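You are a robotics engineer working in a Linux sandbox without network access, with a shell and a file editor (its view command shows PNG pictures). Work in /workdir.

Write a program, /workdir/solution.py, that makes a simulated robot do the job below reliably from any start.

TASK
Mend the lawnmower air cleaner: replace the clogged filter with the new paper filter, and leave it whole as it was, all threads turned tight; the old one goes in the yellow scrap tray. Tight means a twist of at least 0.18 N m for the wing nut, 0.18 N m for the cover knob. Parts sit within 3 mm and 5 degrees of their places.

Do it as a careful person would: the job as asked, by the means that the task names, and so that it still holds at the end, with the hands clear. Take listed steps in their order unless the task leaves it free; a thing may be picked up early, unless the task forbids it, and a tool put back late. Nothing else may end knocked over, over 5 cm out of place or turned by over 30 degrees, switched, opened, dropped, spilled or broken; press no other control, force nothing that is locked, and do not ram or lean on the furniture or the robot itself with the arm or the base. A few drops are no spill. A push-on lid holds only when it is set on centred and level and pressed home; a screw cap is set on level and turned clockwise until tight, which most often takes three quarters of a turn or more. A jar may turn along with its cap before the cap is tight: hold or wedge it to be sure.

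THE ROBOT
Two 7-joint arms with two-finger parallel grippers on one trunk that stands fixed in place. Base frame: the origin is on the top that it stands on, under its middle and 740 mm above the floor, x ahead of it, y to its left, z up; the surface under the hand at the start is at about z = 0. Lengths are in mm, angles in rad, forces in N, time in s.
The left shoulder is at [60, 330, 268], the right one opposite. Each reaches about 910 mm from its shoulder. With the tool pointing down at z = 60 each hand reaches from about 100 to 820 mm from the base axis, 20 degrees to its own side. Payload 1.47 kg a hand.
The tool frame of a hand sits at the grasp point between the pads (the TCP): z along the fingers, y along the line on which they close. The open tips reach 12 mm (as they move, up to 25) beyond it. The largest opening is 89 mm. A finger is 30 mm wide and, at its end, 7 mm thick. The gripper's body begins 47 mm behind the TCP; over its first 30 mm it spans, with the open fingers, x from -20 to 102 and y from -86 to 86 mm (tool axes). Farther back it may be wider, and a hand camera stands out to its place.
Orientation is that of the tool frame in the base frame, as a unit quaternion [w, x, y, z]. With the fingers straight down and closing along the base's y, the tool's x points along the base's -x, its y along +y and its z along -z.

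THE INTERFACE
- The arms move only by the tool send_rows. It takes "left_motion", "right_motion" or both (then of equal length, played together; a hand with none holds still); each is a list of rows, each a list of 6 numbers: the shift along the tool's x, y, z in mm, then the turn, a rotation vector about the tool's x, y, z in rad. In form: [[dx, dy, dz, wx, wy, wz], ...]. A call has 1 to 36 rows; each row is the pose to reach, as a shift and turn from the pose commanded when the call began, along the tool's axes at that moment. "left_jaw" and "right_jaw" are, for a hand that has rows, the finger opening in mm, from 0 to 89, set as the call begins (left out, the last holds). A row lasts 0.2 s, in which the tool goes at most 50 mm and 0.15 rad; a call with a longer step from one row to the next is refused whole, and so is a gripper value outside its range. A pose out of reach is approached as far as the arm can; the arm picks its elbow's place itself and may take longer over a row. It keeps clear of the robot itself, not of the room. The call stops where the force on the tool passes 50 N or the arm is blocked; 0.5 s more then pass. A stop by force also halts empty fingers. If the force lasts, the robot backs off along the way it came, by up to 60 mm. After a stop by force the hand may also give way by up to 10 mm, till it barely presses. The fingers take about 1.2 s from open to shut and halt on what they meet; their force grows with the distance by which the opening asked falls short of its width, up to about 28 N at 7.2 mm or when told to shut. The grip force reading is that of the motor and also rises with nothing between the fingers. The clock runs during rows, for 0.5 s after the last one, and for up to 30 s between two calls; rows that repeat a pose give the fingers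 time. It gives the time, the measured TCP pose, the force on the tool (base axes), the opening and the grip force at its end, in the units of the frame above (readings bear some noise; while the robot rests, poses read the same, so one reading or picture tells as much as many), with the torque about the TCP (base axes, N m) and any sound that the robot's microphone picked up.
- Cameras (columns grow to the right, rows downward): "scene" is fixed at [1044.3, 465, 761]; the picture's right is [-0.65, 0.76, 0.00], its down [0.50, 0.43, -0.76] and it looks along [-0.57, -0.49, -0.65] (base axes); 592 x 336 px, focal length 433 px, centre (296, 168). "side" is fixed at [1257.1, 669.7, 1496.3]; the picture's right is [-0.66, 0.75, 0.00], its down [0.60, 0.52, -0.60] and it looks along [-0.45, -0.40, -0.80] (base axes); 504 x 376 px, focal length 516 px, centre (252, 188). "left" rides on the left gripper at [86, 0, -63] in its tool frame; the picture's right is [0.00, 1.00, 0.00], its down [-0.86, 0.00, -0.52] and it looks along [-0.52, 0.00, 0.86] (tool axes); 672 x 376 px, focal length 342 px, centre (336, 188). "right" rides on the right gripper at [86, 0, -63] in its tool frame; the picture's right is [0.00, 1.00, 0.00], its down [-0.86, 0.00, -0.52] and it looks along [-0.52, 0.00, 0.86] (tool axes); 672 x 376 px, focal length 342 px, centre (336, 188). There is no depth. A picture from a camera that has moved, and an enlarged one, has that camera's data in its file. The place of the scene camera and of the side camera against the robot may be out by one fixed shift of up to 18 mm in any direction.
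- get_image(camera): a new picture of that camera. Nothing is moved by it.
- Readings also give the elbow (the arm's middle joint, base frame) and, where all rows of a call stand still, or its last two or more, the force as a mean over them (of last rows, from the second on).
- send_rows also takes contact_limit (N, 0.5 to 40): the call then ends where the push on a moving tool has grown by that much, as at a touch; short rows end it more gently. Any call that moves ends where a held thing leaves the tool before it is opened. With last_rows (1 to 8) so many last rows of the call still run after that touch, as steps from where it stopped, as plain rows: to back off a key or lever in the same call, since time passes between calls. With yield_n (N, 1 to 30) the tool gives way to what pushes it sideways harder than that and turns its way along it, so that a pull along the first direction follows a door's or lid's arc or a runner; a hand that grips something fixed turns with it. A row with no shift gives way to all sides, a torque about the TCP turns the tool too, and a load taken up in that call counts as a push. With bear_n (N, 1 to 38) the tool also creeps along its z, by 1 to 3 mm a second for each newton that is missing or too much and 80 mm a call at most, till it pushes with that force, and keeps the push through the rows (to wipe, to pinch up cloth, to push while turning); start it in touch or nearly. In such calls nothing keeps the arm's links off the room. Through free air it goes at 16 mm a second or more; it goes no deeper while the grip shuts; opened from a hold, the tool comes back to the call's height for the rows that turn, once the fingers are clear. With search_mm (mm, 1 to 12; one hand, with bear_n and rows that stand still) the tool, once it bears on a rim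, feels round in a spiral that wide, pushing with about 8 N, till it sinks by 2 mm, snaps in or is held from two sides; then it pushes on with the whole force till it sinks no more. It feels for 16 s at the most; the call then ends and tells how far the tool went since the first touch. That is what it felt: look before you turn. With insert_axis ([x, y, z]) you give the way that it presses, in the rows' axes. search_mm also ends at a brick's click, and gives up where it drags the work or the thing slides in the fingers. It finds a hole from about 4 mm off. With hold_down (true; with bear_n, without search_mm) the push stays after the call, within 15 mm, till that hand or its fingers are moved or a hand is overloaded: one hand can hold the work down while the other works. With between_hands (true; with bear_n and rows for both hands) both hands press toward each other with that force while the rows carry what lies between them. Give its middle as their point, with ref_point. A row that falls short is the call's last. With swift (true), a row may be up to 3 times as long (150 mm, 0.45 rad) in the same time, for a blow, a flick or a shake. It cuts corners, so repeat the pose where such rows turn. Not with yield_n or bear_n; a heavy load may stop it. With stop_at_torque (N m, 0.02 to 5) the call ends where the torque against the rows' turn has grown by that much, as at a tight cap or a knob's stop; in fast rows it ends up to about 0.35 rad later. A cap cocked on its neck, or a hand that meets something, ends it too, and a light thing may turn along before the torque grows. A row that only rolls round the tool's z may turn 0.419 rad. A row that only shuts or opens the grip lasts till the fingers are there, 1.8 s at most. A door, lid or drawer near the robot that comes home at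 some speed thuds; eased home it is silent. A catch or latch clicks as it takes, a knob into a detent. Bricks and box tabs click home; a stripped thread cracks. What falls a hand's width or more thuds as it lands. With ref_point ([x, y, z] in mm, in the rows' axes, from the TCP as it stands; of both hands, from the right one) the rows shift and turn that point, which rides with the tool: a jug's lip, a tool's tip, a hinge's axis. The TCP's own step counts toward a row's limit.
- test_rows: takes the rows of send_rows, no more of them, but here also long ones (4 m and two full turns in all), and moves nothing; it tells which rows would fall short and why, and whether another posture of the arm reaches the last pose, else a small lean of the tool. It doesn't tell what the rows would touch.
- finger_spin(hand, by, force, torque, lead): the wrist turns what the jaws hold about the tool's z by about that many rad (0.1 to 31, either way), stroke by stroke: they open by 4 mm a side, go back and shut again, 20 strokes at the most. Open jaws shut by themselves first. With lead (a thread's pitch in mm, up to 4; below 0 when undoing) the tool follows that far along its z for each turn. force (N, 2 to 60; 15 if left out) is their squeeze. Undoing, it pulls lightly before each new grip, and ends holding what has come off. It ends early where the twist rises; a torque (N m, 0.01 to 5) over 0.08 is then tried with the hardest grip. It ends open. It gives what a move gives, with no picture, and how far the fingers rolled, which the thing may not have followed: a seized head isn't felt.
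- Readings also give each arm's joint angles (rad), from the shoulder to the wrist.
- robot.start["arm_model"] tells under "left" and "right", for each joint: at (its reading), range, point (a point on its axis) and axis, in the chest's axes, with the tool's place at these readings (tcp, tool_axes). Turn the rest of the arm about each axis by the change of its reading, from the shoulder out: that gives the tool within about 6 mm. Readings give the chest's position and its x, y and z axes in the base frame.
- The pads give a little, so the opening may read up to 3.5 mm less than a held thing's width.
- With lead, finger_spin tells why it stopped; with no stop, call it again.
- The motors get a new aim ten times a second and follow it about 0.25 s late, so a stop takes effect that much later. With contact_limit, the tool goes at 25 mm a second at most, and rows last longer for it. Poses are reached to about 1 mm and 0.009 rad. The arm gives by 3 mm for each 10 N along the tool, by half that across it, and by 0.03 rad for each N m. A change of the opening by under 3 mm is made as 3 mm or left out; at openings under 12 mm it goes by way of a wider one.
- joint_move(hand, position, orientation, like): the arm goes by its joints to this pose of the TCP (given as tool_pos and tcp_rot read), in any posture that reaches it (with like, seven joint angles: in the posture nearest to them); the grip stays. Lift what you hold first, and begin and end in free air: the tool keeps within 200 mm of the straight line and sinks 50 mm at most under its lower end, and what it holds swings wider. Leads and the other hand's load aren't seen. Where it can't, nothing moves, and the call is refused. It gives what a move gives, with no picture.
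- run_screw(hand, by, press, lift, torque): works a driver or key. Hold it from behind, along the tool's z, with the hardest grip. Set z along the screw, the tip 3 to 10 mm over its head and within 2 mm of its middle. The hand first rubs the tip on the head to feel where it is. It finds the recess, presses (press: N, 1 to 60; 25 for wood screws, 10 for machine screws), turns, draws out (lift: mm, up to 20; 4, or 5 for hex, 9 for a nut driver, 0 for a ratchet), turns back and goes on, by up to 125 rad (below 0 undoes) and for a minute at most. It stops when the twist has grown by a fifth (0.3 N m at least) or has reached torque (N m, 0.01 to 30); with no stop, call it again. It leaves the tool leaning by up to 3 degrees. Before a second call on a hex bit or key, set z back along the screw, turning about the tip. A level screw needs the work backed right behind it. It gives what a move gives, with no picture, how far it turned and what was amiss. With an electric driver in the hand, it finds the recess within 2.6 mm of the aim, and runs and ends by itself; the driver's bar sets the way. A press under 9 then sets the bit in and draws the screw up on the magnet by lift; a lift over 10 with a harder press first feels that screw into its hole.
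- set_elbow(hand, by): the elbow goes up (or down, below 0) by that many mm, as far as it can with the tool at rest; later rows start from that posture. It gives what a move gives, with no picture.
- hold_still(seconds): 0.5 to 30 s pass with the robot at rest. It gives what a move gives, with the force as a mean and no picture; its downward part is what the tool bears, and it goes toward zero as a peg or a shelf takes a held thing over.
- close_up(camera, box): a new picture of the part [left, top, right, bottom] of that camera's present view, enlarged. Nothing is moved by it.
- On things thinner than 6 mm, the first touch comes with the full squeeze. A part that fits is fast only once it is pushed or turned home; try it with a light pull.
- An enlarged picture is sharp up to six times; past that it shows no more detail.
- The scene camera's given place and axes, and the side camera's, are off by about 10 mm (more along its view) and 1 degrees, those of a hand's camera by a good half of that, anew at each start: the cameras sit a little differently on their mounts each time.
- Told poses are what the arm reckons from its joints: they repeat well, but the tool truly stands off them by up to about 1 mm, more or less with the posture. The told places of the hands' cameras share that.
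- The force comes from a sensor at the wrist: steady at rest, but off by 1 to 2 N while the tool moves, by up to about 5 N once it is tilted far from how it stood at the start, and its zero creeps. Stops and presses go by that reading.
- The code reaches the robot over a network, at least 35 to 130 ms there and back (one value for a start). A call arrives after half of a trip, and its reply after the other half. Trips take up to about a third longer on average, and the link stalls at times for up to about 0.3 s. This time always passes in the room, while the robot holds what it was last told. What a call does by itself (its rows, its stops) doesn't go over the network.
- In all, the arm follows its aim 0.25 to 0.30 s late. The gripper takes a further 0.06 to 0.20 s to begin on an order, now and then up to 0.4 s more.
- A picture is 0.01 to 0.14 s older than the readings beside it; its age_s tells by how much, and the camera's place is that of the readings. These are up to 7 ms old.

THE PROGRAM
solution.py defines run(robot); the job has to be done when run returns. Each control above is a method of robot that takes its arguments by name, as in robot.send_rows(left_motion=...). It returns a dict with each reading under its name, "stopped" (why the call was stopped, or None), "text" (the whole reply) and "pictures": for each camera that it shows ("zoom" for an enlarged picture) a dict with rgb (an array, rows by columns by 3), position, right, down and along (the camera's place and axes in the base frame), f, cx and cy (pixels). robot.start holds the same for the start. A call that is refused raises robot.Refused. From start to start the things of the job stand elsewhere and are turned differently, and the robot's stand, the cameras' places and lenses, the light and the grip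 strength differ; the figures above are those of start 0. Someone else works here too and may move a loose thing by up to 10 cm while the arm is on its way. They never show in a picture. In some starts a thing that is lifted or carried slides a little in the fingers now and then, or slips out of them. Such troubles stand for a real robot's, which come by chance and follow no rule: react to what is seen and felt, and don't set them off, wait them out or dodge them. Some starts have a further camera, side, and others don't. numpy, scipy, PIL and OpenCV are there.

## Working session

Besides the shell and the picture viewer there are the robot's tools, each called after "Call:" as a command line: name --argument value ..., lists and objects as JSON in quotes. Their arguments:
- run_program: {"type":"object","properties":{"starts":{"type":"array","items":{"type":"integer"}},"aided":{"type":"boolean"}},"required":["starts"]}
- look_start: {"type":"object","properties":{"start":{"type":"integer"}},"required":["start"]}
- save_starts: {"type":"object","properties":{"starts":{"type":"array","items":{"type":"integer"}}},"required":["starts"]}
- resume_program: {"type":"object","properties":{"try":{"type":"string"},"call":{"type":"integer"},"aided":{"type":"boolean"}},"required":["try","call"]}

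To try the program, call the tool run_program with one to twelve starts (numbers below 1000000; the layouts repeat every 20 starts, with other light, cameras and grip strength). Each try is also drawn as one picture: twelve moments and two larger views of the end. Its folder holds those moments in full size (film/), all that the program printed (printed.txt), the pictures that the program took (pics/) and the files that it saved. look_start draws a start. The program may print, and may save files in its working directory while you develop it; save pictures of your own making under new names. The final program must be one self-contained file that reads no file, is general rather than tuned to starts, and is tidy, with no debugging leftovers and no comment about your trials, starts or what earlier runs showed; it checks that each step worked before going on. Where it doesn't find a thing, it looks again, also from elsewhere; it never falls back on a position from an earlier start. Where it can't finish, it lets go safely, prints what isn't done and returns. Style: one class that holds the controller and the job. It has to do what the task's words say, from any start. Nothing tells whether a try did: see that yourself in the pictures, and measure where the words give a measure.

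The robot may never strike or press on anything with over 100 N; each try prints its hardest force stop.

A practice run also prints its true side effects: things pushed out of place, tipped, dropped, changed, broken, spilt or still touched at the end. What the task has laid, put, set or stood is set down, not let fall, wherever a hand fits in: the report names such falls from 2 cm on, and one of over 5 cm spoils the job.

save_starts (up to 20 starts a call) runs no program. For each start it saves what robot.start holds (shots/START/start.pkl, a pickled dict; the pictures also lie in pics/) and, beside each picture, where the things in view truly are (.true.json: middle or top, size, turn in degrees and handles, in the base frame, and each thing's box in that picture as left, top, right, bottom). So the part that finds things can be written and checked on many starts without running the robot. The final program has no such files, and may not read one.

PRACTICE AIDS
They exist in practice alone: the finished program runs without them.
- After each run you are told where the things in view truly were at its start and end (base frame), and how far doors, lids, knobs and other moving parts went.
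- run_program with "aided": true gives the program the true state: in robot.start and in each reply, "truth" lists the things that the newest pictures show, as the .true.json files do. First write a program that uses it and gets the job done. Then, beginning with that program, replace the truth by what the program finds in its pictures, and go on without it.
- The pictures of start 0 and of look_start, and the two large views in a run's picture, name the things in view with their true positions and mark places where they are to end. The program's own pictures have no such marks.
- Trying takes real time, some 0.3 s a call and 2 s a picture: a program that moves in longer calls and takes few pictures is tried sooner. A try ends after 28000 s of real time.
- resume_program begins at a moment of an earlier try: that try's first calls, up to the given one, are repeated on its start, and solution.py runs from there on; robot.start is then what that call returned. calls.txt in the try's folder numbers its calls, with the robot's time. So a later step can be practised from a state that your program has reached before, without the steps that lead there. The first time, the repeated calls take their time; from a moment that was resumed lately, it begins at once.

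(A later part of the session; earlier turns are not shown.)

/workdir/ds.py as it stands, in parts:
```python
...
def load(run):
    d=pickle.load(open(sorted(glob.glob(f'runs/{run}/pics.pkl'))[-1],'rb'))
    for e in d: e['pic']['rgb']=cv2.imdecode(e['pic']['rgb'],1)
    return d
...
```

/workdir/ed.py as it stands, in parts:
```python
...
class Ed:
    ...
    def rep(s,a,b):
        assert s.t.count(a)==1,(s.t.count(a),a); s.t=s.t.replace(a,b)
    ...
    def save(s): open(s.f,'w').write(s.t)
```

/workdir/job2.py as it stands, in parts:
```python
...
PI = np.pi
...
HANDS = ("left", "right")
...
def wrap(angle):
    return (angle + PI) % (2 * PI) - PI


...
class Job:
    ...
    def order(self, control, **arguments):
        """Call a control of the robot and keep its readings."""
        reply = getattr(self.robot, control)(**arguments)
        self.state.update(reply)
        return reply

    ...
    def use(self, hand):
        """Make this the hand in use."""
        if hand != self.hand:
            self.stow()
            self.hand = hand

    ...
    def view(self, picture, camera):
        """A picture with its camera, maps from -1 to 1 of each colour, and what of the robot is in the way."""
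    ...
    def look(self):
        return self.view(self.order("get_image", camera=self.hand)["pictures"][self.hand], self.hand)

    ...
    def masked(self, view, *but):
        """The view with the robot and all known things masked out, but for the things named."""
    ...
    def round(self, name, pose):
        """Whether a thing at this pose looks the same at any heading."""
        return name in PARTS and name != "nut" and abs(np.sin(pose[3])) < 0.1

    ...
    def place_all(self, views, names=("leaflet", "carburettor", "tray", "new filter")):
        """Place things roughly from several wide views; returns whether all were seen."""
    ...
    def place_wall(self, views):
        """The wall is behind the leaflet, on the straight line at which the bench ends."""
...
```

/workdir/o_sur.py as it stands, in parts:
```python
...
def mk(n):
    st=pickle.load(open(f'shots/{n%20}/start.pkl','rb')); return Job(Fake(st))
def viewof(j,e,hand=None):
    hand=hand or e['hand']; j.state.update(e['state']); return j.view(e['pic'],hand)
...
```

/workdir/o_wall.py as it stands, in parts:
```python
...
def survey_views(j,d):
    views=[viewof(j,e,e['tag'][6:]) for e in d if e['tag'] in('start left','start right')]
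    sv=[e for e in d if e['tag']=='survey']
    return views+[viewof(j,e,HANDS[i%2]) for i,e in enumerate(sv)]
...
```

```bash
cd /workdir && cat t_sv.py; echo ------; cat t_lf2.py; echo ------; cat o_wall.py 2>/dev/null | head -60; echo -----; cat dbg2.py; ls runs | tail -30
```

```text
from o_wall import *
r=sys.argv[1]; d=ds.load(r); j=mk(int(r.split('start')[1])); views=survey_views(j,d)
ims=[]
for v in views:
    ims.append(v['rgb'].astype('u1'))
    m=v['maps']; im=np.zeros(v['rgb'].shape)
    for c,col in dict(white=(255,255,255),yellow=(255,255,0),green=(0,200,0),red=(255,0,0)).items(): 
        a=np.maximum(0,m[c])[...,None]; im=im*(1-a)+a*np.array(col)
    ims.append(im.astype('u1'))
ds.sheet(ims,4,420)
------
from o_wall import *
import multiprocessing as mp,os
def geom(top,floor):
    face=np.vstack([block(np.linspace(-210,210,9),[(96+top)*s-96],[265*s]) for s in np.linspace(0,1,7)])
    J.SHAPES['leaflet']=('white',[(1,face)]+([(floor,block(np.linspace(-210,210,9),(-96,0,96),[0])+(0,0,0))] if floor else []))
VAR={'E':(58,0.5,('scene',)),'F':(58,0.5,('scene','side')),'G':(52,0.5,('scene',)),'H':(52,0.5,('scene','side'))}
def one(r):
    d=ds.load(r); j=mk(int(r.split('start')[1])); j.mount={k:np.zeros(6) for k in('left','right','scene','side')}
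    t=[e['truth']['leaflet'] for e in d if 'leaflet' in e['truth']]
    if not t: return r,None
    t=t[0]; fixed={e['tag'][6:]:viewof(j,e,e['tag'][6:]) for e in d if e['tag'] in('start scene','start side')}
    views=survey_views(j,d)[:4]; out={}
    if len(views)<4: return r,None
    for k,(top,floor,cams) in VAR.items():
        geom(top,floor); j.places={}
        masked=[j.masked(v,'leaflet') for v in views+[fixed[c] for c in cams if c in fixed]]
        seeds=[s for spot in j.blobs(masked,'leaflet')[:6] for s in j.seeds('leaflet',spot)[0]]
        ms=j.match(masked,'leaflet',seeds,20)
        err=lambda p:(np.linalg.norm(p[:2]-t['centre'][:2]),abs(np.degrees(wrap(p[2]-np.radians(t['yaw'])))))
        wrong=[m[0] for m in ms if err(m[1])[0]>90 or err(m[1])[1]>20]
        out[k]=(ms[0][0],max(wrong,default=0),*err(ms[0][1]),len(ms)-len(wrong))
    return r,out
if __name__=='__main__':
    runs=[r[5:] for r in sorted(glob.glob('runs/060_*')+glob.glob('runs/06[457]_*'))]
    with mp.Pool(2) as P: res=[x for x in P.map(one,runs,1) if x[1]]
    for k in VAR:
        a=np.array([o[k] for r,o in res]); print(k,'score',np.percentile(a[:,0],[0,10,50]).round(2),'wrong',np.percentile(a[:,1],[50,100]).round(2),'margin',np.percentile(a[:,0]-a[:,1],[0,10]).round(2),'d',np.percentile(a[:,2],[50,90,100]).round(),'ang',np.percentile(a[:,3],[50,100]).round(1),'hits',np.percentile(a[:,4],[0,10,50]))
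    for r,o in res:
        if int(r[9:]) in(501,505): print(r,{k:np.round(v,2).tolist() for k,v in o.items()})
------
import sys,glob
from o_sur import *
def restore(j,e):
    for k,v in e['job'].items(): setattr(j,k,pickle.loads(pickle.dumps(v)))
    j.state.update(e['state'])
def survey_views(j,d):
    views=[viewof(j,e,e['tag'][6:]) for e in d if e['tag'] in('start left','start right')]
    sv=[e for e in d if e['tag']=='survey']
    return views+[viewof(j,e,HANDS[i%2]) for i,e in enumerate(sv)]
def wall(j,views):
    pose=j.places['leaflet']; views=[j.masked(v) for v in views]
    t,dd=np.meshgrid(np.arange(-800,800,10.),np.arange(110,210,2.))
    best=[]
    for a in pose[2]+np.arange(-0.26,0.26,0.01):
        R=turn(a); grid=at(pose,0)+t[...,None]*R[:,0]+dd[...,None]*R[:,1]; tot=0
        for v in views:
            px,depth=j.project(v,grid); px[depth<20]=-9; px=px.astype(np.float32)
            seen=cv2.erode(cv2.remap(cv2.erode(v['seen'],np.ones((19,19))),px,None,cv2.INTER_NEAREST),np.ones((9,3)))[2:-2]
            lg=np.log(cv2.remap(v['rgb'],px,None,cv2.INTER_LINEAR)+4)
            tot=tot+(np.clip((lg[:-4]-lg[4:])[...,1]-0.15,0,.5)*seen).sum(axis=1)
        best.append((tot.max(),a,dd[2+tot.argmax(),0]))
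    return max(best),np.median([b[0] for b in best])
if __name__=='__main__':
  ims=[]
  for r in sorted(glob.glob('runs/02[23]_*')):
    run=r[5:]; d=ds.load(run); j=mk(int(run.split('start')[1])); views=survey_views(j,d)
    restore(j,[e for e in d if 'unscrew' in e['tag']][0]); t0=time.time()
    (s,a,dist),med=wall(j,views); pose=j.places['leaflet']
    print(run,round(s),round(med),'leaflet',round(np.degrees(pose[2])),'wall',round(np.degrees(a),1),dist,'offset',round(pose[:2]@turn(a)[:2,1]+dist),round(time.time()-t0,1))
    g=np.stack(np.meshgrid(np.arange(-150,1100,4.),np.arange(-900,900,4.),indexing='ij'),-1); acc=np.zeros(g.shape[:2]+(3,),np.float32); n=np.zeros(g.shape[:2],np.float32)
    for v in views:
        px,dep=j.project(v,np.dstack([g,0*g[...,0]])); px[dep<20]=-9; px=px.astype('f4'); w=cv2.remap(j.masked(v)['seen'],px,None,0)
        acc+=cv2.remap(v['rgb'],px,None,1)*w[...,None]; n+=w
    im=np.clip(1.4*acc/np.maximum(n,1)[...,None],0,255).astype('u1'); P=lambda p:(int((p[1]+900)/4),int((p[0]+150)/4)); c=pose[:2]+dist*turn(a)[:2,1]
    for t in np.arange(-900,900,60): cv2.circle(im,P(c+t*turn(a)[:2,0]),1,(0,255,255),-1)
    ims.append(im[::-1,::-1].copy())
  ims=ims[:12]
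  cv2.imwrite('v.png',np.vstack([np.hstack(ims[i:i+3]) for i in range(0,len(ims),3)])[...,::-1])
-----


import pickle, traceback, time
NAMES={'knob':'cover knob','cover':'air filter cover','nut':'wing nut','old filter':'clogged filter','new filter':'paper filter','carburettor':'mower carburettor','tray':'yellow scrap tray','leaflet':'leaflet'}
SKIP=('play','order','run','<module>','_run_module_as_main','_run_code','attempt','f','wrapped')
QUIET=False
class Spy:
    def __init__(s,robot):
        s.r=robot; s.start=robot.start; s.Refused=robot.Refused; s.truth={}; s.n=0; s.f=open('trace.txt','w'); s.job=None; s.pics=[]; s.last={}; s.t=0
        s.take(robot.start)
        for k,p in robot.start['pictures'].items(): s.keep('start '+k,p,robot.start)
    def keep(s,tag,p,state):
        q=dict(p); q['rgb']=cv2.imencode('.png',p['rgb'])[1]; j=s.job
        s.pics.append(dict(tag=tag,n=s.n,pic=q,truth=dict(s.truth),now=list(s.now),held=j and j.held,hand=j and j.hand,state={k:v for k,v in state.items() if k not in ('pictures','truth','text')},
             job=j and {k:pickle.loads(pickle.dumps(getattr(j,k))) for k in ('mount','main','hand','stack','places','unsure','held','grip','aim','wall','astray')}))
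    def take(s,r):
        s.now={}
        for t in r.get('truth') or []:
            for k,v in NAMES.items():
                if t['name']==v and ('centre' in t or k not in s.now):
                    s.now[k]=s.truth[k]=t
    def __getattr__(s,name):
        def f(**k):
            j=s.job; h=j.hand
            fr=[x.name for x in traceback.extract_stack()[:-1] if x.name not in SKIP][-4:]
            try: r=getattr(s.r,name)(**k)
            except s.Refused as e:
                print('REFUSED',name,'/'.join(fr),e,file=s.f,flush=True); raise
            s.n+=1; s.t=r.get('time',s.t); s.take(r)
            if name in ('get_image','close_up'):
                for c,p in r['pictures'].items(): s.keep('/'.join(fr),p,{**j.state,**r})
            if h+'_tool_pos' in r:
                p=np.array(r[h+'_tool_pos']); w,x,y,z=r[h+'_tcp_rot']; R=Rotation.from_quat([x,y,z,w]).as_matrix()
                inh=''
                if j.held in s.now:
                    t=s.now[j.held]; inh=f" in-hand {np.round(R.T@(np.array(t['centre'])-p),0)} tilt {t['tilt']} yaw {t['yaw']}"
                    q=R.T@(np.array(t['centre'])-p); old=s.last.get('inhand')
                    if old and old[0]==j.held and name=='send_rows' and j.held not in j.stack and abs(q-old[1]).max()>2.2 and not QUIET: print('   SLID',j.held,np.round(old[1]),np.round(q),'w',r[h+'_gripper_width'],'call',s.n,r['time'],'/'.join(fr))
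                    s.last['inhand']=(j.held,q)
                elif not j.held: s.last['inhand']=None
                print(s.n,r.get('time'),name,h[0],'/'.join(fr),p,'lean',round(float(np.arccos(np.clip(-R[2,2],-1,1))),2),'q',np.round(r[h+'_joint angles'][4:],1),'elb',np.round(r[h+'_elbow']),'F',r[h+'_wrist_force'],'Tz',r[h+'_ft_torque'][2],'w',r[h+'_gripper_width'],j.held,inh,(r['stopped'] or '')[:150],[l for l in r['text'].split('\n') if not l.startswith(('time','left_','right_','chest','left j','right j','stopped','hardest','stops so'))] or '',file=s.f,flush=True)
            else: print(s.n,name,'/'.join(fr),r.get('text','')[:200],file=s.f,flush=True)
            for k_,t in s.now.items():
                c=np.array(t.get('centre',t.get('top')))
                if k_ in s.last and k_!=j.held and np.linalg.norm((c-s.last[k_])[:2])>4 and k_!=getattr(s,'was',None): QUIET or print('   MOVED',k_,s.last[k_],'->',c,t.get('tilt'),'call',s.n,'/'.join(fr)); print('   MOVED',k_,s.last[k_],c,file=s.f)
                s.last[k_]=c
            s.was=j.held
            return r
        return f
class Watched(Job):
    def note(s,what,x):
        if isinstance(x,list):
            t=s.robot.truth.get({'calibration':'carburettor','nut on stud':'nut'}.get(what,what))
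            c=np.array(t.get('centre',t.get('top')))[:2] if t else np.zeros(2)
            x=' | '.join(f"{a:.2f} {b:.2f} d{np.round(p[:2]-c,1)} h{np.degrees(p[2]):.0f}/{t and t['yaw']} tip{p[3]:.1f} z{p[4]:.0f}" for a,b,p in x)
        print('   NOTE',what,x,file=s.robot.f,flush=True)
    def attempt(s,step,*a):
        print('STEP',step.__name__,a,file=s.robot.f,flush=True)
        def wrapped(*b):
            try: return step(*b)
            except (RuntimeError,s.robot.Refused) as e:
                print('  at call',s.robot.n,'/'.join(x.name for x in traceback.extract_tb(e.__traceback__) if x.name not in SKIP),end=' '); print('TROUBLE',e,file=s.robot.f,flush=True); raise
        return Job.attempt(s,wrapped,*a)
    def recover(s):
        try: return Job.recover(s)
        except (RuntimeError,s.robot.Refused) as e:
            print('  at call',s.robot.n,'/'.join(x.name for x in traceback.extract_tb(e.__traceback__) if x.name not in SKIP),end=' '); print('TROUBLE',e,file=s.robot.f,flush=True); raise
def run(robot):
    spy=Spy(robot); job=Watched(spy); spy.job=job; t0=time.process_time()
    try: job.run()
    except Exception as e:
        print('CRASH',spy.n,repr(e)[:200],[(x.name,x.lineno) for x in traceback.extract_tb(e.__traceback__)])
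    print('main',job.main,'calls',spy.n,'sim',spy.t,'cpu',round(time.process_time()-t0))
    pickle.dump(spy.pics,open('pics.pkl','wb'))
064_start406
064_start407
064_start408
064_start409
064_start410
064_start411
065_start412
065_start413
065_start414
065_start415
065_start416
065_start417
065_start418
065_start419
066_start500
066_start501
066_start502
066_start503
066_start504
066_start505
066_start506
066_start507
066_start508
066_start509
066_start510
066_start511
067_start501
067_start502
067_start505
068_start501
```

```bash
cd /workdir && cat > p42.py <<'EOF'
from ed import Ed
e=Ed()
e.rep('''    def look(self):
        return self.view(self.order("get_image", camera=self.hand)["pictures"][self.hand], self.hand)
''','''    def look(self, camera=None):
        """A new view from a camera, or else from the hand in use."""
        camera = camera or self.hand
        return self.view(self.order("get_image", camera=camera)["pictures"][camera], camera)
''')
e.rep('''        views = [self.view(picture, camera) for camera, picture in self.robot.start["pictures"].items()]
''','''        fixed = [self.look(camera) for camera in self.mount if camera not in HANDS]
        views = [self.look(hand) for hand in HANDS]
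''')
e.rep('''            views += [self.view(self.order("get_image", camera=hand)["pictures"][hand], hand) for hand in HANDS]
            if self.place_all(views):
                break
''','''            views += [self.look(hand) for hand in HANDS]
            self.place_roughly(views + fixed, "leaflet")
            if "leaflet" in self.places:
                self.place_wall([self.masked(view) for view in views])
            for name in needed:
                self.place_roughly(views, name)
            if all(name in self.places for name in ("leaflet", *needed)):
                break
''')
e.rep('''        for name in ("carburettor", "tray", "new filter"):
            if name not in self.places:
''','''        for name in needed:
            if name not in self.places:
''')
e.rep('''        for x, y, roll in ((270, 250, 1.9)''','''        needed = "carburettor", "tray", "new filter"
        for x, y, roll in ((270, 250, 1.9)''')
e.save()
EOF
sed -n 1,30p ed.py; grep -n "place_all" job2.py
```

```text
import re
class Ed:
    def __init__(s,f='job2.py'): s.f=f; s.t=open(f).read()
    def rep(s,a,b):
        assert s.t.count(a)==1,(s.t.count(a),a); s.t=s.t.replace(a,b)
    def meth(s,name,body):
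        m=re.search(r'    def '+name+r'\(.*?(?=\n\n    def |\n\n    # ----|\n\n\ndef )',s.t,re.S); assert m,name
        s.t=s.t[:m.start()]+body.strip('\n')+s.t[m.end():]
    def save(s): open(s.f,'w').write(s.t)
1027:            if self.place_all(views):
1047:        self.place_all(views, ("leaflet", "tray", "new filter"))
1051:    def place_all(self, views, names=("leaflet", "carburettor", "tray", "new filter")):
1092:            self.place_all(views[-1:], ["carburettor"])
```

```bash
cd /workdir && cat > p42.py <<'EOF'
from ed import Ed
e=Ed()
e.rep('''    def look(self):
        return self.view(self.order("get_image", camera=self.hand)["pictures"][self.hand], self.hand)
''','''    def look(self, camera=None):
        """A new view from a camera, or else from the hand in use."""
        camera = camera or self.hand
        return self.view(self.order("get_image", camera=camera)["pictures"][camera], camera)
''')
e.rep('''        views = [self.view(picture, camera) for camera, picture in self.robot.start["pictures"].items()]
''','''        views = [self.look(camera) for camera in self.mount]
''')
e.rep('''            views += [self.view(self.order("get_image", camera=hand)["pictures"][hand], hand) for hand in HANDS]
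''','''            views += [self.look(hand) for hand in HANDS]
''')
e.rep('''for view in views + close]
''','''for view in views + close if view["camera"] in HANDS]
''')
e.rep('''self.place_wall([self.masked(view) for view in views])''','''self.place_wall([self.masked(view) for view in views if view["camera"] in HANDS])''')
e.save()
EOF
python p42.py && cat o_sur.py | head -40
cat > t_w3.py <<'EOF'
from o_wall import *
import multiprocessing as mp,os
def one(r):
    d=ds.load(r); j=mk(int(r.split('start')[1])); j.mount={k:np.zeros(6) for k in('left','right','scene','side')}
    t=[e['truth']['leaflet'] for e in d if 'leaflet' in e['truth']]
    if not t: return r,None
    t=t[0]; fixed=[viewof(j,e,e['tag'][6:]) for e in d if e['tag'] in('start scene','start side')]
    views=survey_views(j,d)[:4]
    if len(views)<4: return r,None
    j.places={}; j.place_all(views+fixed)
    p=j.places.get('leaflet')
    if p is None: return r,'no leaflet'
    w1=j.wall; j.place_wall([j.masked(v) for v in views+fixed]); w2=j.wall
    f=lambda w:(round(np.degrees(wrap(np.arctan2(w[0][1],w[0][0])-PI/2-np.radians(t['yaw'])))),round(w[1]-w[0]@t['centre'][:2]))
    return r,(int(r[9:])%20,round(np.linalg.norm(p[:2]-t['centre'][:2])),f(w1),f(w2),len(j.places))
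if __name__=='__main__':
    runs=[r[5:] for r in sorted(glob.glob('runs/060_*')+glob.glob('runs/06[457]_*'))]
    with mp.Pool(2) as P:
        for x in P.map(one,runs,1): print(x)
EOF
timeout 560 python t_w3.py
```

```text
import sys,time,pickle,numpy as np,cv2,ds
import job2 as J
from job2 import *
NAMES={'knob':'cover knob','cover':'air filter cover','nut':'wing nut','old filter':'clogged filter','new filter':'paper filter','carburettor':'mower carburettor','tray':'yellow scrap tray','leaflet':'leaflet'}
class Fake:
    Refused=KeyError
    def __init__(s,start): s.start=start
def mk(n):
    st=pickle.load(open(f'shots/{n%20}/start.pkl','rb')); return Job(Fake(st))
def viewof(j,e,hand=None):
    hand=hand or e['hand']; j.state.update(e['state']); return j.view(e['pic'],hand)
if __name__=='__main__':
  ims=[]
  for run in sys.argv[1:]:
    d=ds.load(run); j=mk(int(run.split('start')[1])); t0=time.time()
    views=[]
    for e in d:
        if e['tag'] in('start left','start right'): views.append(viewof(j,e,e['tag'][6:]))
        elif e['tag']=='picture' and e['n']<5: views.append(viewof(j,e))
    tr=d[8]['truth']
    def note(name,res):
        t=tr.get({'carburettor':'carb'}.get(name,name))
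        if t and res: print('  ',name,round(res[0][0],2),np.round(res[0][2][:2]-np.array(t.get('centre',t.get('top')))[:2]),round(np.degrees(res[0][2][2])),t['yaw'])
    j.note=note
    print(run,len(views),j.place_all(views),round(time.time()-t0,1))
    j.wood=sum(j.from_above(j.masked(v),'wood',0,BENCH) for v in views)
    im=np.clip(128+j.wood*60,0,255).astype('u1'); im=cv2.resize(cv2.cvtColor(im,cv2.COLOR_GRAY2BGR),None,fx=4,fy=4,interpolation=0)
    px=lambda p:(int((p[1]+805)*.4),int((p[0]+155)*.4))
    for c in j.columns(): cv2.circle(im,px(c),int(c[2]*.4),(255,0,0),1)
    for c,sp in j.free_spots('cover',['right']): cv2.circle(im,px(sp),15,(0,200,0),2)
    ims.append(im[::-1,::-1].copy())
  cv2.imwrite('v.png',np.vstack([np.hstack(ims[i:i+2]) for i in range(0,len(ims),2)])[...,::-1])
('060_start111', (11, 1, (6, 149), (6, 149), 4))
('060_start304', (4, 11, (5, 167), (5, 167), 4))
('060_start307', (7, 1, (3, 170), (0, 202), 4))
('060_start308', (8, 4, (2, 162), (2, 164), 4))
('060_start310', (10, 8, (-3, 191), (0, 155), 4))
('060_start312', (12, 5, (-4, 153), (-5, 162), 4))
('060_start315', (15, 6, (4, 154), (4, 152), 4))
('060_start316', (16, 0, (0, 122), (0, 122), 4))
('060_start319', (19, 7, (-6, 140), (-5, 142), 4))
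('060_start322', (2, 8, (2, 138), (1, 146), 4))
('060_start325', (5, 9, (9, 182), (11, 147), 4))
('060_start328', (8, 10, (2, 164), (2, 164), 4))
('064_start400', (0, 15, (0, 145), (0, 145), 4))
('064_start401', (1, 9, (-6, 129), (-1, 213), 4))
('064_start402', (2, 12, (3, 131), (3, 131), 4))
('064_start403', (3, 24, (6, 121), (5, 131), 4))
('064_start404', (4, 2, (2, 176), (2, 176), 4))
('064_start405', (5, 1, (9, 160), (8, 164), 4))
('064_start406', (6, 4, (-12, 186), (-7, 154), 4))
('064_start407', (7, 6, (0, 167), (1, 195), 4))
('064_start408', (8, 9, (2, 163), (2, 161), 4))
('064_start409', (9, 3, (2, 170), (2, 170), 4))
('064_start410', (10, 6, (-4, 177), (-4, 165), 4))
('064_start411', (11, 5, (7, 141), (6, 145), 4))
('065_start412', (12, 13, (-5, 147), (-5, 147), 4))
('065_start413', (13, 5, (-1, 123), (-1, 123), 4))
('065_start414', (14, 10, (0, 124), (0, 124), 4))
('065_start415', (15, 13, (5, 154), (5, 154), 4))
('065_start416', (16, 7, (0, 121), (0, 121), 4))
('065_start417', (17, 8, (3, 130), (3, 130), 4))
('065_start418', (18, 7, (-8, 171), (-7, 167), 4))
('065_start419', (19, 6, (-6, 150), (-6, 150), 4))
('067_start501', (1, 8, (-2, 108), (-3, 116), 4))
('067_start502', (2, 2, (2, 140), (2, 140), 4))
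('067_start505', (5, 25, (9, 172), (9, 174), 4))
```

```bash
cd /workdir && grep -n "def look(" -A4 job2.py && grep -n 'in HANDS\]' job2.py && cat mkres.py res.py x7.py && cp job2.py job2_p42.py
```

```text
553:    def look(self, camera=None):
554-        """A new view from a camera, or else from the hand in use."""
555-        camera = camera or self.hand
556-        return self.view(self.order("get_image", camera=camera)["pictures"][camera], camera)
557-
1028:            views += [self.look(hand) for hand in HANDS]
1050:        self.first_views = [self.masked(view) for view in views + close if view["camera"] in HANDS]
1064:                    self.place_wall([self.masked(view) for view in views if view["camera"] in HANDS])
# mkres.py RUN N : dump the job's state at picture call N to res.pkl (for resume experiments)
from o_ex import *
run,n=sys.argv[1],int(sys.argv[2]); d,j=prep(run); e=[e for e in d if e['n']==n][-1]; back(j,e)
fv=[dict(v,rgb=v['rgb'].astype('u1'),maps={k:m for k,m in v['maps'].items() if k in('red','grey','black','wood')}) for v in j.first_views]
S={k:getattr(j,k) for k in ('mount','main','hand','stack','places','unsure','held','grip','aim','wall')}
S.update(first_views=fv,wood=sum(j.from_above(v,v['maps']['wood'],0,BENCH) for v in fv))
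start={k:v for k,v in j.robot.start.items() if k not in('pictures','truth')}; start.update(e['state'])
pickle.dump((start,S,e['truth']),open('res.pkl','wb')); print(e['tag'],j.unsure,{k:np.round(p,1) for k,p in j.places.items()})

def resumed(robot,cls):
    start,S,truth=pickle.load(open('/workdir/res.pkl','rb'))
    class R:
        Refused=robot.Refused
        def __getattr__(s,k): return getattr(robot,k)
    r=R(); r.start={**start,**robot.start,'pictures':{}}
    spy=Spy(r); spy.truth.update(truth); job=cls(spy); spy.job=job
    for k,v in S.items(): setattr(job,k,v)
    return spy,job
def guarded(spy,job,f):
    t0=time.process_time()
    try: f()
    except Exception as e: print('CRASH',spy.n,repr(e)[:200],[(x.name,x.lineno) for x in traceback.extract_tb(e.__traceback__)][-4:])
    print('calls',spy.n,'sim',spy.t,'cpu',round(time.process_time()-t0)); pickle.dump(spy.pics,open('pics.pkl','wb'))

def run(robot):
    spy,j=resumed(robot,Watched)
    j.places.pop('nut',None); j.aim={h:j.tool(h) for h in HANDS}; j.unsure={'nut':j.aim[j.hand][0]}
    def f():
        j.attempt(j.remove,'nut'); j.look(); print(spy.truth['nut']['centre'],spy.truth['nut']['tilt'])
    guarded(spy,j,f)
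```

```bash
cd /workdir && cat o_ex.py | head -30; python mkres.py 067_start501 121; sed -i "s/    for k,v in S.items(): setattr(job,k,v)/    for k,v in S.items(): setattr(job,k,v)\n    for v in job.first_views: v.setdefault('camera',v.get('hand'))/" res.py; cat job2.py dbg2.py res.py x7.py > solution.py; sed -n 115,126p runs/066_start501/calls.txt | cut -c1-200
```

```text
from crop import *
import sys,time,os
def prep(r):
    d=ds.load(r); j=mk(int(r.split('start')[1]))
    es=[e for e in d if 'calibrate' in e['tag']][-4:]
    k=[i for i,e in enumerate(d) if e is es[-1]][0]
    restore(j,d[k+1]); j.unsure={}; j.held=None
    views=survey_views(j,d); close=[viewof(j,e) for e in es]; j.tell_ends(close)
    j.first_views=[j.masked(v) for v in views+close]; j.heading=j.places['carburettor'][2]
    return d,j
def back(j,e):
    restore(j,e); c=j.places['carburettor']; c[2]+=PI*(np.cos(c[2]-j.heading)<0)
    if isinstance(j.unsure,set): j.unsure={n:j.aim[j.hand][0] for n in j.unsure}
def run(r,only=None):
    d,j=prep(r); notes=[]
    j.note=lambda *a: notes.append(a)
    groups=[]
    for k,e in enumerate(d):
        if not(e['job'] and 'look_around' in e['tag']): continue
        if groups and groups[-1][0]==k-1 and len(groups[-1][1])<3 and e['n']-groups[-1][1][-1]['n']<12: groups[-1][0]=k; groups[-1][1].append(e)
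        else: groups.append([k,[e]])
    done=[]
    for _,g in groups:
        name=sorted(g[0]['job']['unsure'])[0]; t=g[-1]['truth'][name]
        if only and name not in only: continue
        views=[]
        for e in g: back(j,e); views.append(viewof(j,e))
        rough=j.places[name]; off=np.linalg.norm(rough[:2]-t['centre'][:2])
        key=(name,t['tilt'],t['yaw'],tuple(np.round(rough[:2]/20)))
        if key in done: continue
remove/set_down/locate/look {} {'leaflet': array([699.9, 136.8,  -1.5,   0. ,   0. ]), 'carburettor': array([357.2,  60. ,   4.7,   0. ,   0. ]), 'tray': array([461.2, 267.9,   1.6,   0. ,   0. ]), 'new filter': array([ 387.6, -177.7,    0. ,    0. ,    0. ]), 'knob': array([200.7,  78.7,   2.6,   0. ,   0. ]), 'cover': array([200.9, -69.8,  -1.8,   0. ,   0. ]), 'nut': array([510. ,  80. ,   2.4,   0. ,   0. ])}
115 297.5 s send_rows
116 298.5 s send_rows
117 299.9 s send_rows
118 303.0 s send_rows
119 303.8 s send_rows
120 308.4 s hold_still
121 311.4 s send_rows
122 312.8 s send_rows
123 312.9 s get_image
124 317.0 s send_rows
125 317.1 s get_image
126 320.6 s send_rows
```

Call:
resume_program --try "066_start501" --call 122 --aided true

```text
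start 501: the program ran to its end; ended at 514 s after 103 calls; force stops 0; side effects: none; picture: runs/069_start501/film.png
truly, at the start (base frame, mm): mower carburettor middle [357.0, 60.0, 84.0], turned -88.0 degrees; paper filter middle [386.0, -177.0, 26.0], turned -145.0 degrees; air filter cover middle [357.0, 60.0, 113.0], turned -88.0 degrees; cover knob middle [357.0, 60.0, 163.0], turned -88.0 degrees; yellow scrap tray top [458.0, 270.0, 4.0], turned -90.0 degrees; yellow scrap tray middle [458.0, 270.0, 18.0], turned -90.0 degrees; pliers middle [148.0, 250.0, 8.0], turned -92.0 degrees
truly, at the end (base frame, mm): mower carburettor middle [357.0, 60.0, 84.0], turned -88.0 degrees; paper filter middle [386.0, -177.0, 26.0], turned -145.0 degrees; air filter cover middle [200.0, -71.0, 41.0], turned -105.0 degrees; wing nut middle [510.0, 80.0, 7.0], turned 150.0 degrees; cover knob middle [201.0, 80.0, 10.0], turned 94.0 degrees; clogged filter middle [357.0, 60.0, 104.0], turned -88.0 degrees; yellow scrap tray top [458.0, 270.0, 4.0], turned -90.0 degrees; leaflet middle [698.0, 137.0, 133.0], turned -87.0 degrees; yellow scrap tray middle [458.0, 270.0, 18.0], turned -90.0 degrees; pliers middle [148.0, 250.0, 8.0], turned -92.0 degrees
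   MOVED nut [451.  -2.   6.] -> [448.  -5.   7.] 129 call 20 fetch/pick/shut/jaws
   SLID nut [-12.   2.  19.] [-13.  -5.  30.] w 45.6 call 25 368.1 remove/fetch/set_down/jaws
   SLID nut [-2.  1. 18.] [-61.   6.   1.] w 0.0 call 44 405.4 fetch/set_down/hop/travel
  at call 44 remove/fetch/set_down/hop/travel Trouble: the nut slipped out of the fingers.
   SLID nut [ 9.  1. 22.] [-10.   1.  20.] w 48.0 call 79 472.8 remove/fetch/set_down/jaws
[510.0, 80.0, 7.0] 0
calls 103 sim 513.6 cpu 38
```

```bash
cd /workdir && cat job2.py dbg2.py > solution.py && python -c "import solution" && cat mkfinal.py
```

```text
import re,ast
t=open('job2.py').read()
t=t.replace('''    def note(self, *what):
        pass

''','')
t=re.sub(r'(?m)^ +self\.note\(.*\n','',t)
assert 'note(' not in t
ast.parse(t); open('solution.py','w').write(t)
```

Call:
run_program --starts '[502,505,426,439]' --aided true

```text
start 502: the program ran to its end; ended at 673 s after 269 calls; force stops 0; side effects: none; picture: runs/070_start502/film.png
truly, at the start (base frame, mm): mower carburettor middle [151.0, 113.0, 84.0], turned -151.0 degrees; paper filter middle [235.0, -147.0, 26.0], turned 63.0 degrees; air filter cover middle [151.0, 113.0, 113.0], turned -151.0 degrees; cover knob middle [151.0, 113.0, 163.0], turned -151.0 degrees; yellow scrap tray top [301.0, -21.0, 4.0], turned -39.0 degrees; leaflet middle [537.0, -75.0, 133.0], turned -137.0 degrees; yellow scrap tray middle [301.0, -21.0, 18.0], turned -39.0 degrees
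truly, at the end (base frame, mm): mower carburettor middle [152.0, 114.0, 84.0], turned -151.0 degrees; paper filter middle [152.0, 114.0, 104.0], turned 165.0 degrees; air filter cover middle [152.0, 114.0, 113.0], turned -151.0 degrees; cover knob middle [152.0, 114.0, 164.0], turned 47.0 degrees; clogged filter middle [301.0, -21.0, 30.0], turned 161.0 degrees; yellow scrap tray top [301.0, -21.0, 4.0], turned -39.0 degrees; yellow scrap tray middle [301.0, -21.0, 18.0], turned -39.0 degrees; leaflet middle [537.0, -75.0, 133.0], turned -137.0 degrees; pliers middle [211.0, 355.0, 8.0], turned -137.0 degrees
The nut is tight at 0.38 N m.
The knob is tight at 0.35 N m.
The new filter is fitted, both threads are tight and the old filter is in the tray.
main left calls 269 sim 673.1 cpu 23

start 505: the program ran to its end; ended at 4613 s after 2829 calls; force stops 0; side effects: none; picture: runs/070_start505/film.png
truly, at the start (base frame, mm): mower carburettor middle [605.0, -64.0, 84.0], turned -160.0 degrees; paper filter middle [408.0, 71.0, 26.0], turned 61.0 degrees; air filter cover middle [605.0, -64.0, 113.0], turned -160.0 degrees; cover knob middle [605.0, -64.0, 163.0], turned -160.0 degrees; yellow scrap tray top [820.0, -108.0, 4.0], turned 180.0 degrees
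truly, at the end (base frame, mm): mower carburettor middle [604.0, -64.0, 84.0], turned -160.0 degrees; paper filter middle [605.0, -63.0, 104.0], turned 41.0 degrees; air filter cover middle [371.0, -38.0, 41.0], turned -102.0 degrees; wing nut middle [604.0, -64.0, 137.0], turned -62.0 degrees; cover knob middle [426.0, -138.0, 10.0], turned -148.0 degrees; clogged filter middle [818.0, -109.0, 30.0], turned -180.0 degrees; yellow scrap tray top [820.0, -108.0, 4.0], turned 180.0 degrees
  at call 67 remove/set_down/hop/travel Trouble: stopped in row 3 (right hand): the arm was blocked (forearm on something outside); the commanded pose is now the measured one.
   SLID knob [ 1. -0. 18.] [ 2. -0. 24.] w 48.0 call 100 216.4 remove/fetch/set_down/jaws
   SLID old filter [-6.  0. 30.] [-10.   1.  32.] w 54.0 call 224 463.1 scrap/hop/travel
   SLID new filter [ 3.  0. 27.] [ 3.  0. 29.] w 54.0 call 249 507.5 fit/put_on_stud
The nut is tight at 0.33 N m.
  at call 536 fit/fetch Trouble: the cover could not be taken properly.
  at call 775 fit/fetch Trouble: the cover could not be taken properly.
  at call 1040 fit/fetch Trouble: the cover could not be taken properly.
   SLID cover [ 1.  0. 47.] [ 2.  6. 71.] w 35.2 call 1275 2170.0 fetch/set_down/hop/travel
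  at call 1275 fit/fetch/set_down/hop/travel Trouble: the cover slipped out of the fingers.
  at call 1566 fit/fetch Trouble: the cover could not be taken properly.
   SLID cover [ 2.  0. 46.] [ 2. -0. 54.] w 47.2 call 1738 2906.3 fit/fetch/set_down/slide
  at call 1805 fit/fetch Trouble: the cover could not be taken properly.
  at call 2096 fit/fetch Trouble: the cover could not be taken properly.
  at call 2361 fit/fetch Trouble: the cover could not be taken properly.
   SLID cover [ 2. -0. 47.] [-0. 23. 71.] w 34.4 call 2564 4202.8 fetch/set_down/hop/travel
  at call 2564 fit/fetch/set_down/hop/travel Trouble: the cover slipped out of the fingers.
   SLID cover [-2.  0. 47.] [-2. -0. 52.] w 47.2 call 2651 4332.8 fit/fetch/set_down/slide
  at call 2828 fit/fetch Trouble: the cover could not be taken properly.
Not done: fit the cover, fit the knob.
main right calls 2829 sim 4612.6 cpu 380

start 426: the program ran to its end; ended at 711 s after 303 calls; force stops 0; side effects: none; picture: runs/070_start426/film.png
truly, at the start (base frame, mm): mower carburettor middle [612.0, 73.0, 84.0], turned 180.0 degrees; paper filter middle [444.0, 65.0, 26.0], turned -142.0 degrees; air filter cover middle [612.0, 73.0, 113.0], turned 180.0 degrees; cover knob middle [612.0, 73.0, 163.0], turned 180.0 degrees; yellow scrap tray top [820.0, -108.0, 4.0], turned 180.0 degrees; leaflet middle [560.0, -316.0, 133.0], turned -172.0 degrees
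truly, at the end (base frame, mm): mower carburettor middle [612.0, 73.0, 84.0], turned 180.0 degrees; paper filter middle [611.0, 73.0, 104.0], turned -9.0 degrees; air filter cover middle [612.0, 73.0, 113.0], turned -178.0 degrees; cover knob middle [612.0, 73.0, 164.0], turned 13.0 degrees; clogged filter middle [820.0, -108.0, 30.0], turned 139.0 degrees; yellow scrap tray top [820.0, -108.0, 4.0], turned -180.0 degrees; leaflet middle [560.0, -316.0, 133.0], turned -172.0 degrees; pliers middle [800.0, 202.0, 8.0], turned 178.0 degrees; yellow scrap tray middle [820.0, -108.0, 18.0], turned -180.0 degrees
The nut is tight at 0.33 N m.
The knob is tight at 0.35 N m.
The new filter is fitted, both threads are tight and the old filter is in the tray.
main left calls 303 sim 710.5 cpu 25

start 439: the program ran to its end; ended at 2426 s after 1317 calls; force stops 0; side effects: none; picture: runs/070_start439/film.png
truly, at the start (base frame, mm): mower carburettor middle [260.0, 61.0, 84.0], turned -88.0 degrees; paper filter middle [203.0, -181.0, 26.0], turned -144.0 degrees; air filter cover middle [260.0, 61.0, 113.0], turned -88.0 degrees; cover knob middle [260.0, 61.0, 163.0], turned -88.0 degrees; yellow scrap tray top [515.0, 150.0, 4.0], turned -135.0 degrees; leaflet middle [574.0, -105.0, 133.0], turned -130.0 degrees; pliers middle [282.0, 355.0, 8.0], turned -137.0 degrees; yellow scrap tray middle [515.0, 150.0, 18.0], turned -135.0 degrees
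truly, at the end (base frame, mm): mower carburettor middle [260.0, 61.0, 84.0], turned -88.0 degrees; paper filter middle [260.0, 61.0, 104.0], turned 110.0 degrees; air filter cover middle [260.0, 62.0, 113.0], turned -90.0 degrees; cover knob middle [260.0, 61.0, 164.0], turned 102.0 degrees; yellow scrap tray top [515.0, 150.0, 4.0], turned -135.0 degrees; yellow scrap tray middle [515.0, 150.0, 18.0], turned -135.0 degrees; leaflet middle [574.0, -105.0, 133.0], turned -130.0 degrees; pliers middle [282.0, 355.0, 8.0], turned -137.0 degrees
15.   9.  47.] w 0.0 call 458 879.8 fetch/set_down/hop/travel
  at call 458 remove/fetch/set_down/hop/travel Trouble: the nut slipped out of the fingers.
   SLID nut [-1.  1. 19.] [-2. -0. 32.] w 48.0 call 501 952.8 remove/fetch/set_down/jaws
   SLID nut [-2.  0. 20.] [-2. -0. 32.] w 48.0 call 535 1011.9 remove/fetch/set_down/jaws
   SLID nut [-2.  1. 19.] [-2. -0. 32.] w 48.0 call 569 1070.5 remove/fetch/set_down/jaws
   SLID nut [-2. -0. 19.] [-2.  0. 32.] w 48.0 call 603 1130.7 remove/fetch/set_down/jaws
   SLID nut [-1. -0. 20.] [-2.  0. 32.] w 48.0 call 637 1189.6 remove/fetch/set_down/jaws
   SLID nut [-1.  0. 20.] [-2.  1. 33.] w 48.0 call 671 1248.0 remove/fetch/set_down/jaws
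   SLID nut [-1.  1. 19.] [-2.  0. 32.] w 48.0 call 705 1304.9 remove/fetch/set_down/jaws
   SLID nut [10.  1. 19.] [ 2.  3. 37.] w 50.4 call 738 1362.0 remove/fetch/set_down/jaws
   SLID nut [ 8.  0. 19.] [ 1.  0. 37.] w 48.0 call 772 1418.8 remove/fetch/set_down/jaws
   SLID nut [ 8.  1. 19.] [ 1.  0. 37.] w 48.0 call 806 1477.0 remove/fetch/set_down/jaws
  at call 807 remove/fetch Trouble: the nut could not be taken properly.
   SLID nut [-2.  0. 19.] [-2.  0. 32.] w 48.0 call 841 1536.1 remove/fetch/set_down/jaws
   SLID nut [-1.  0. 20.] [-1. -0. 33.] w 48.0 call 875 1594.9 remove/fetch/set_down/jaws
   SLID nut [-1.  1. 19.] [-3.  1. 30.] w 48.0 call 909 1653.6 remove/fetch/set_down/jaws
   SLID nut [-1. -0. 19.] [-2.  1. 32.] w 48.0 call 943 1712.0 remove/fetch/set_down/jaws
   SLID nut [-2.  0. 19.] [-3.  1. 31.] w 48.0 call 977 1769.8 remove/fetch/set_down/jaws
   SLID nut [-2.  1. 19.] [-3.  0. 31.] w 48.0 call 1011 1827.4 remove/fetch/set_down/jaws
   SLID nut [-1.  0. 19.] [-1.  1. 32.] w 48.0 call 1045 1887.0 remove/fetch/set_down/jaws
   SLID nut [26. -0. 24.] [25. -0. 28.] w 0.0 call 1074 1935.1 pick/lift/<genexpr>/slide
   SLID nut [25. -0. 28.] [ 4.  4. 67.] w 0.0 call 1076 1938.1 fetch/set_down/hop/travel
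   SLID nut [ 4.  4. 67.] [-8.  4. 64.] w 0.0 call 1077 1939.8 fetch/set_down/hop/travel
   SLID nut [-8.  4. 64.] [13.  4. 49.] w 0.0 call 1078 1944.3 remove/fetch/set_down/slide
   SLID nut [ 2. -0. 18.] [14.  0. 17.] w 46.8 call 1109 1997.4 remove/fetch/set_down/jaws
The nut is tight at 0.33 N m.
   SLID cover [-0.  0. 48.] [-0. -1. 51.] w 47.2 call 1252 2265.2 view_carburettor/look_at_stud/hop/travel
The knob is tight at 0.36 N m.
The new filter is fitted, both threads are tight and the old filter is in the tray.
main right calls 1317 sim 2426.3 cpu 201
```

```bash
cd /workdir && cat tr.sh; grep -n "STEP" runs/070_start505/trace.txt; ./tr.sh 070_start505 58 72 330
```

```text
#!/bin/bash
# tr.sh RUN from to [width]
awk -v a=$2 -v b=$3 '{if($1 ~ /^[0-9]+$/) n=$1} n>=a&&n<=b' runs/$1/trace.txt | sed -e "s/elb \[[^]]*\]//" -e "s/send_rows //" -e 's/hop\/travel/hop/' -e 's/stopped in row/row/' -e 's/  */ /g' | cut -c1-${4:-260}
1:STEP survey ()
37:STEP remove ('knob',)
135:STEP remove ('cover',)
159:STEP remove ('nut',)
241:STEP scrap ('old filter',)
270:STEP fit ('new filter',)
296:STEP fit ('nut',)
368:STEP fit ('cover',)
3326:STEP finish ()
58 148.1 r remove/fetch/unscrew [604.5 -64.3 187.4] lean 0.0 q [ 0.5 1.2 -2.6] F [-1.1, 2.7, -0.1] Tz 0.0 w 32.8 knob in-hand [-0. 0. 17.] tilt 0 yaw 54.0 
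59 150.0 r remove/fetch/unscrew/slide [604.4 -64.4 194.8] lean 0.0 q [ 0.5 1.3 -2.6] F [0.1, 0.0, -0.4] Tz 0.0 w 32.8 knob in-hand [-0. 1. 18.] tilt 0 yaw 54.0 
60 151.9 r unscrew/lift/<genexpr>/slide [605.2 -65. 205.1] lean 0.0 q [ 0.5 1.3 -2.6] F [0.1, 0.2, -0.3] Tz -0.01 w 32.8 knob in-hand [ 0. -0. 18.] tilt 0 yaw 54.0 
61 152.8 r fetch/unscrew/lift/travel [605.1 -65.1 209.5] lean 0.0 q [ 0.5 1.3 -2.6] F [0.1, 0.0, -0.4] Tz -0.01 w 32.8 knob in-hand [ 0. 0. 18.] tilt 0 yaw 54.0 
62 155.3 r remove/set_down/hop [ 462.6 -126. 221.1] lean 0.0 q [-0.1 1.1 -2.1] F [0.4, 0.0, -0.3] Tz -0.01 w 32.8 knob in-hand [-0. 0. 18.] tilt 0 yaw 47.0 
63 156.3 set_elbow r set_down/hop/mind_elbow [ 463.1 -126.2 221.2] lean 0.0 q [-0.1 1.1 -2.1] F [0.2, 0.2, -0.4] Tz 0.0 w 32.8 knob in-hand [-1. 1. 18.] tilt 0 yaw 47.0 ['right hand out of reach, approached as far as the arm can: row 1']
64 157.3 set_elbow r set_down/hop/mind_elbow [ 463. -126.2 221.2] lean 0.0 q [-0.1 1.1 -2.1] F [0.2, 0.1, -0.4] Tz -0.01 w 32.8 knob in-hand [ 0. 0. 18.] tilt 0 yaw 47.0 ['right hand out of reach, approached as far as the arm can: row 1']
65 158.3 set_elbow r set_down/hop/mind_elbow [ 463. -126.2 221.2] lean 0.0 q [-0.1 1.1 -2.1] F [0.2, 0.1, -0.6] Tz -0.01 w 32.8 knob in-hand [ 0. 0. 18.] tilt 0 yaw 47.0 ['right hand out of reach, approached as far as the arm can: row 1']
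66 160.2 r remove/set_down/hop [ 444.7 -134. 220.2] lean 0.01 q [-0.2 1.1 -2. ] F [0.2, 0.1, -0.3] Tz 0.0 w 32.8 knob in-hand [-0. 0. 17.] tilt 0 yaw 46.0 row 3 (right hand): the arm was blocked (forearm on something outside); the commanded pose is now the measured one ['the right forearm leant on something, up to 54 N']
67 161.9 r remove/set_down/hop [550.7 -88.8 221.8] lean 0.0 q [ 0.4 1.2 -2.5] F [0.1, 0.0, 0.0] Tz 0.01 w 32.8 knob in-hand [-0. -0. 18.] tilt 0 yaw 51.0 
TROUBLE row 3 (right hand): the arm was blocked (forearm on something outside); the commanded pose is now the measured one
68 162.8 r recover/recover/jaws [549.9 -88.4 221.5] lean 0.0 q [ 0.4 1.2 -2.5] F [-0.1, 0.0, -0.2] Tz 0.0 w 32.8 knob in-hand [ 0. 0. 18.] tilt 0 yaw 51.0 
69 164.3 set_elbow r set_down/hop/mind_elbow [550.1 -88.5 221.8] lean 0.0 q [ 0.6 1.3 -2.7] F [0.0, 0.2, -0.3] Tz 0.0 w 32.8 knob in-hand [ 0. 0. 18.] tilt 0 yaw 51.0 
70 166.6 r recover/set_down/hop [409.8 -60.1 209.9] lean 0.0 q [ 0.5 1.2 -2.6] F [0.0, -0.3, -0.5] Tz 0.01 w 32.8 knob in-hand [-0. 0. 18.] tilt 0 yaw 61.0 
71 168.7 r recover/set_down/hop [410.6 -59.6 50.3] lean 0.0 q [ 0.8 0.8 -2.8] F [0.0, 0.1, -0.3] Tz -0.01 w 32.8 knob in-hand [-0. -0. 17.] tilt 0 yaw 61.0 
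72 173.1 r recover/recover/set_down/slide [410.1 -59.8 27.1] lean 0.0 q [ 0.9 0.7 -2.8] F [0.1, 0.0, 0.2] Tz 0.0 w 32.8 knob in-hand [-1. 0. 17.] tilt 0 yaw 61.0 row 18 (right hand): the force on the tool changed by as much as was asked; the commanded pose now lies on the row's line, as far along as 
```

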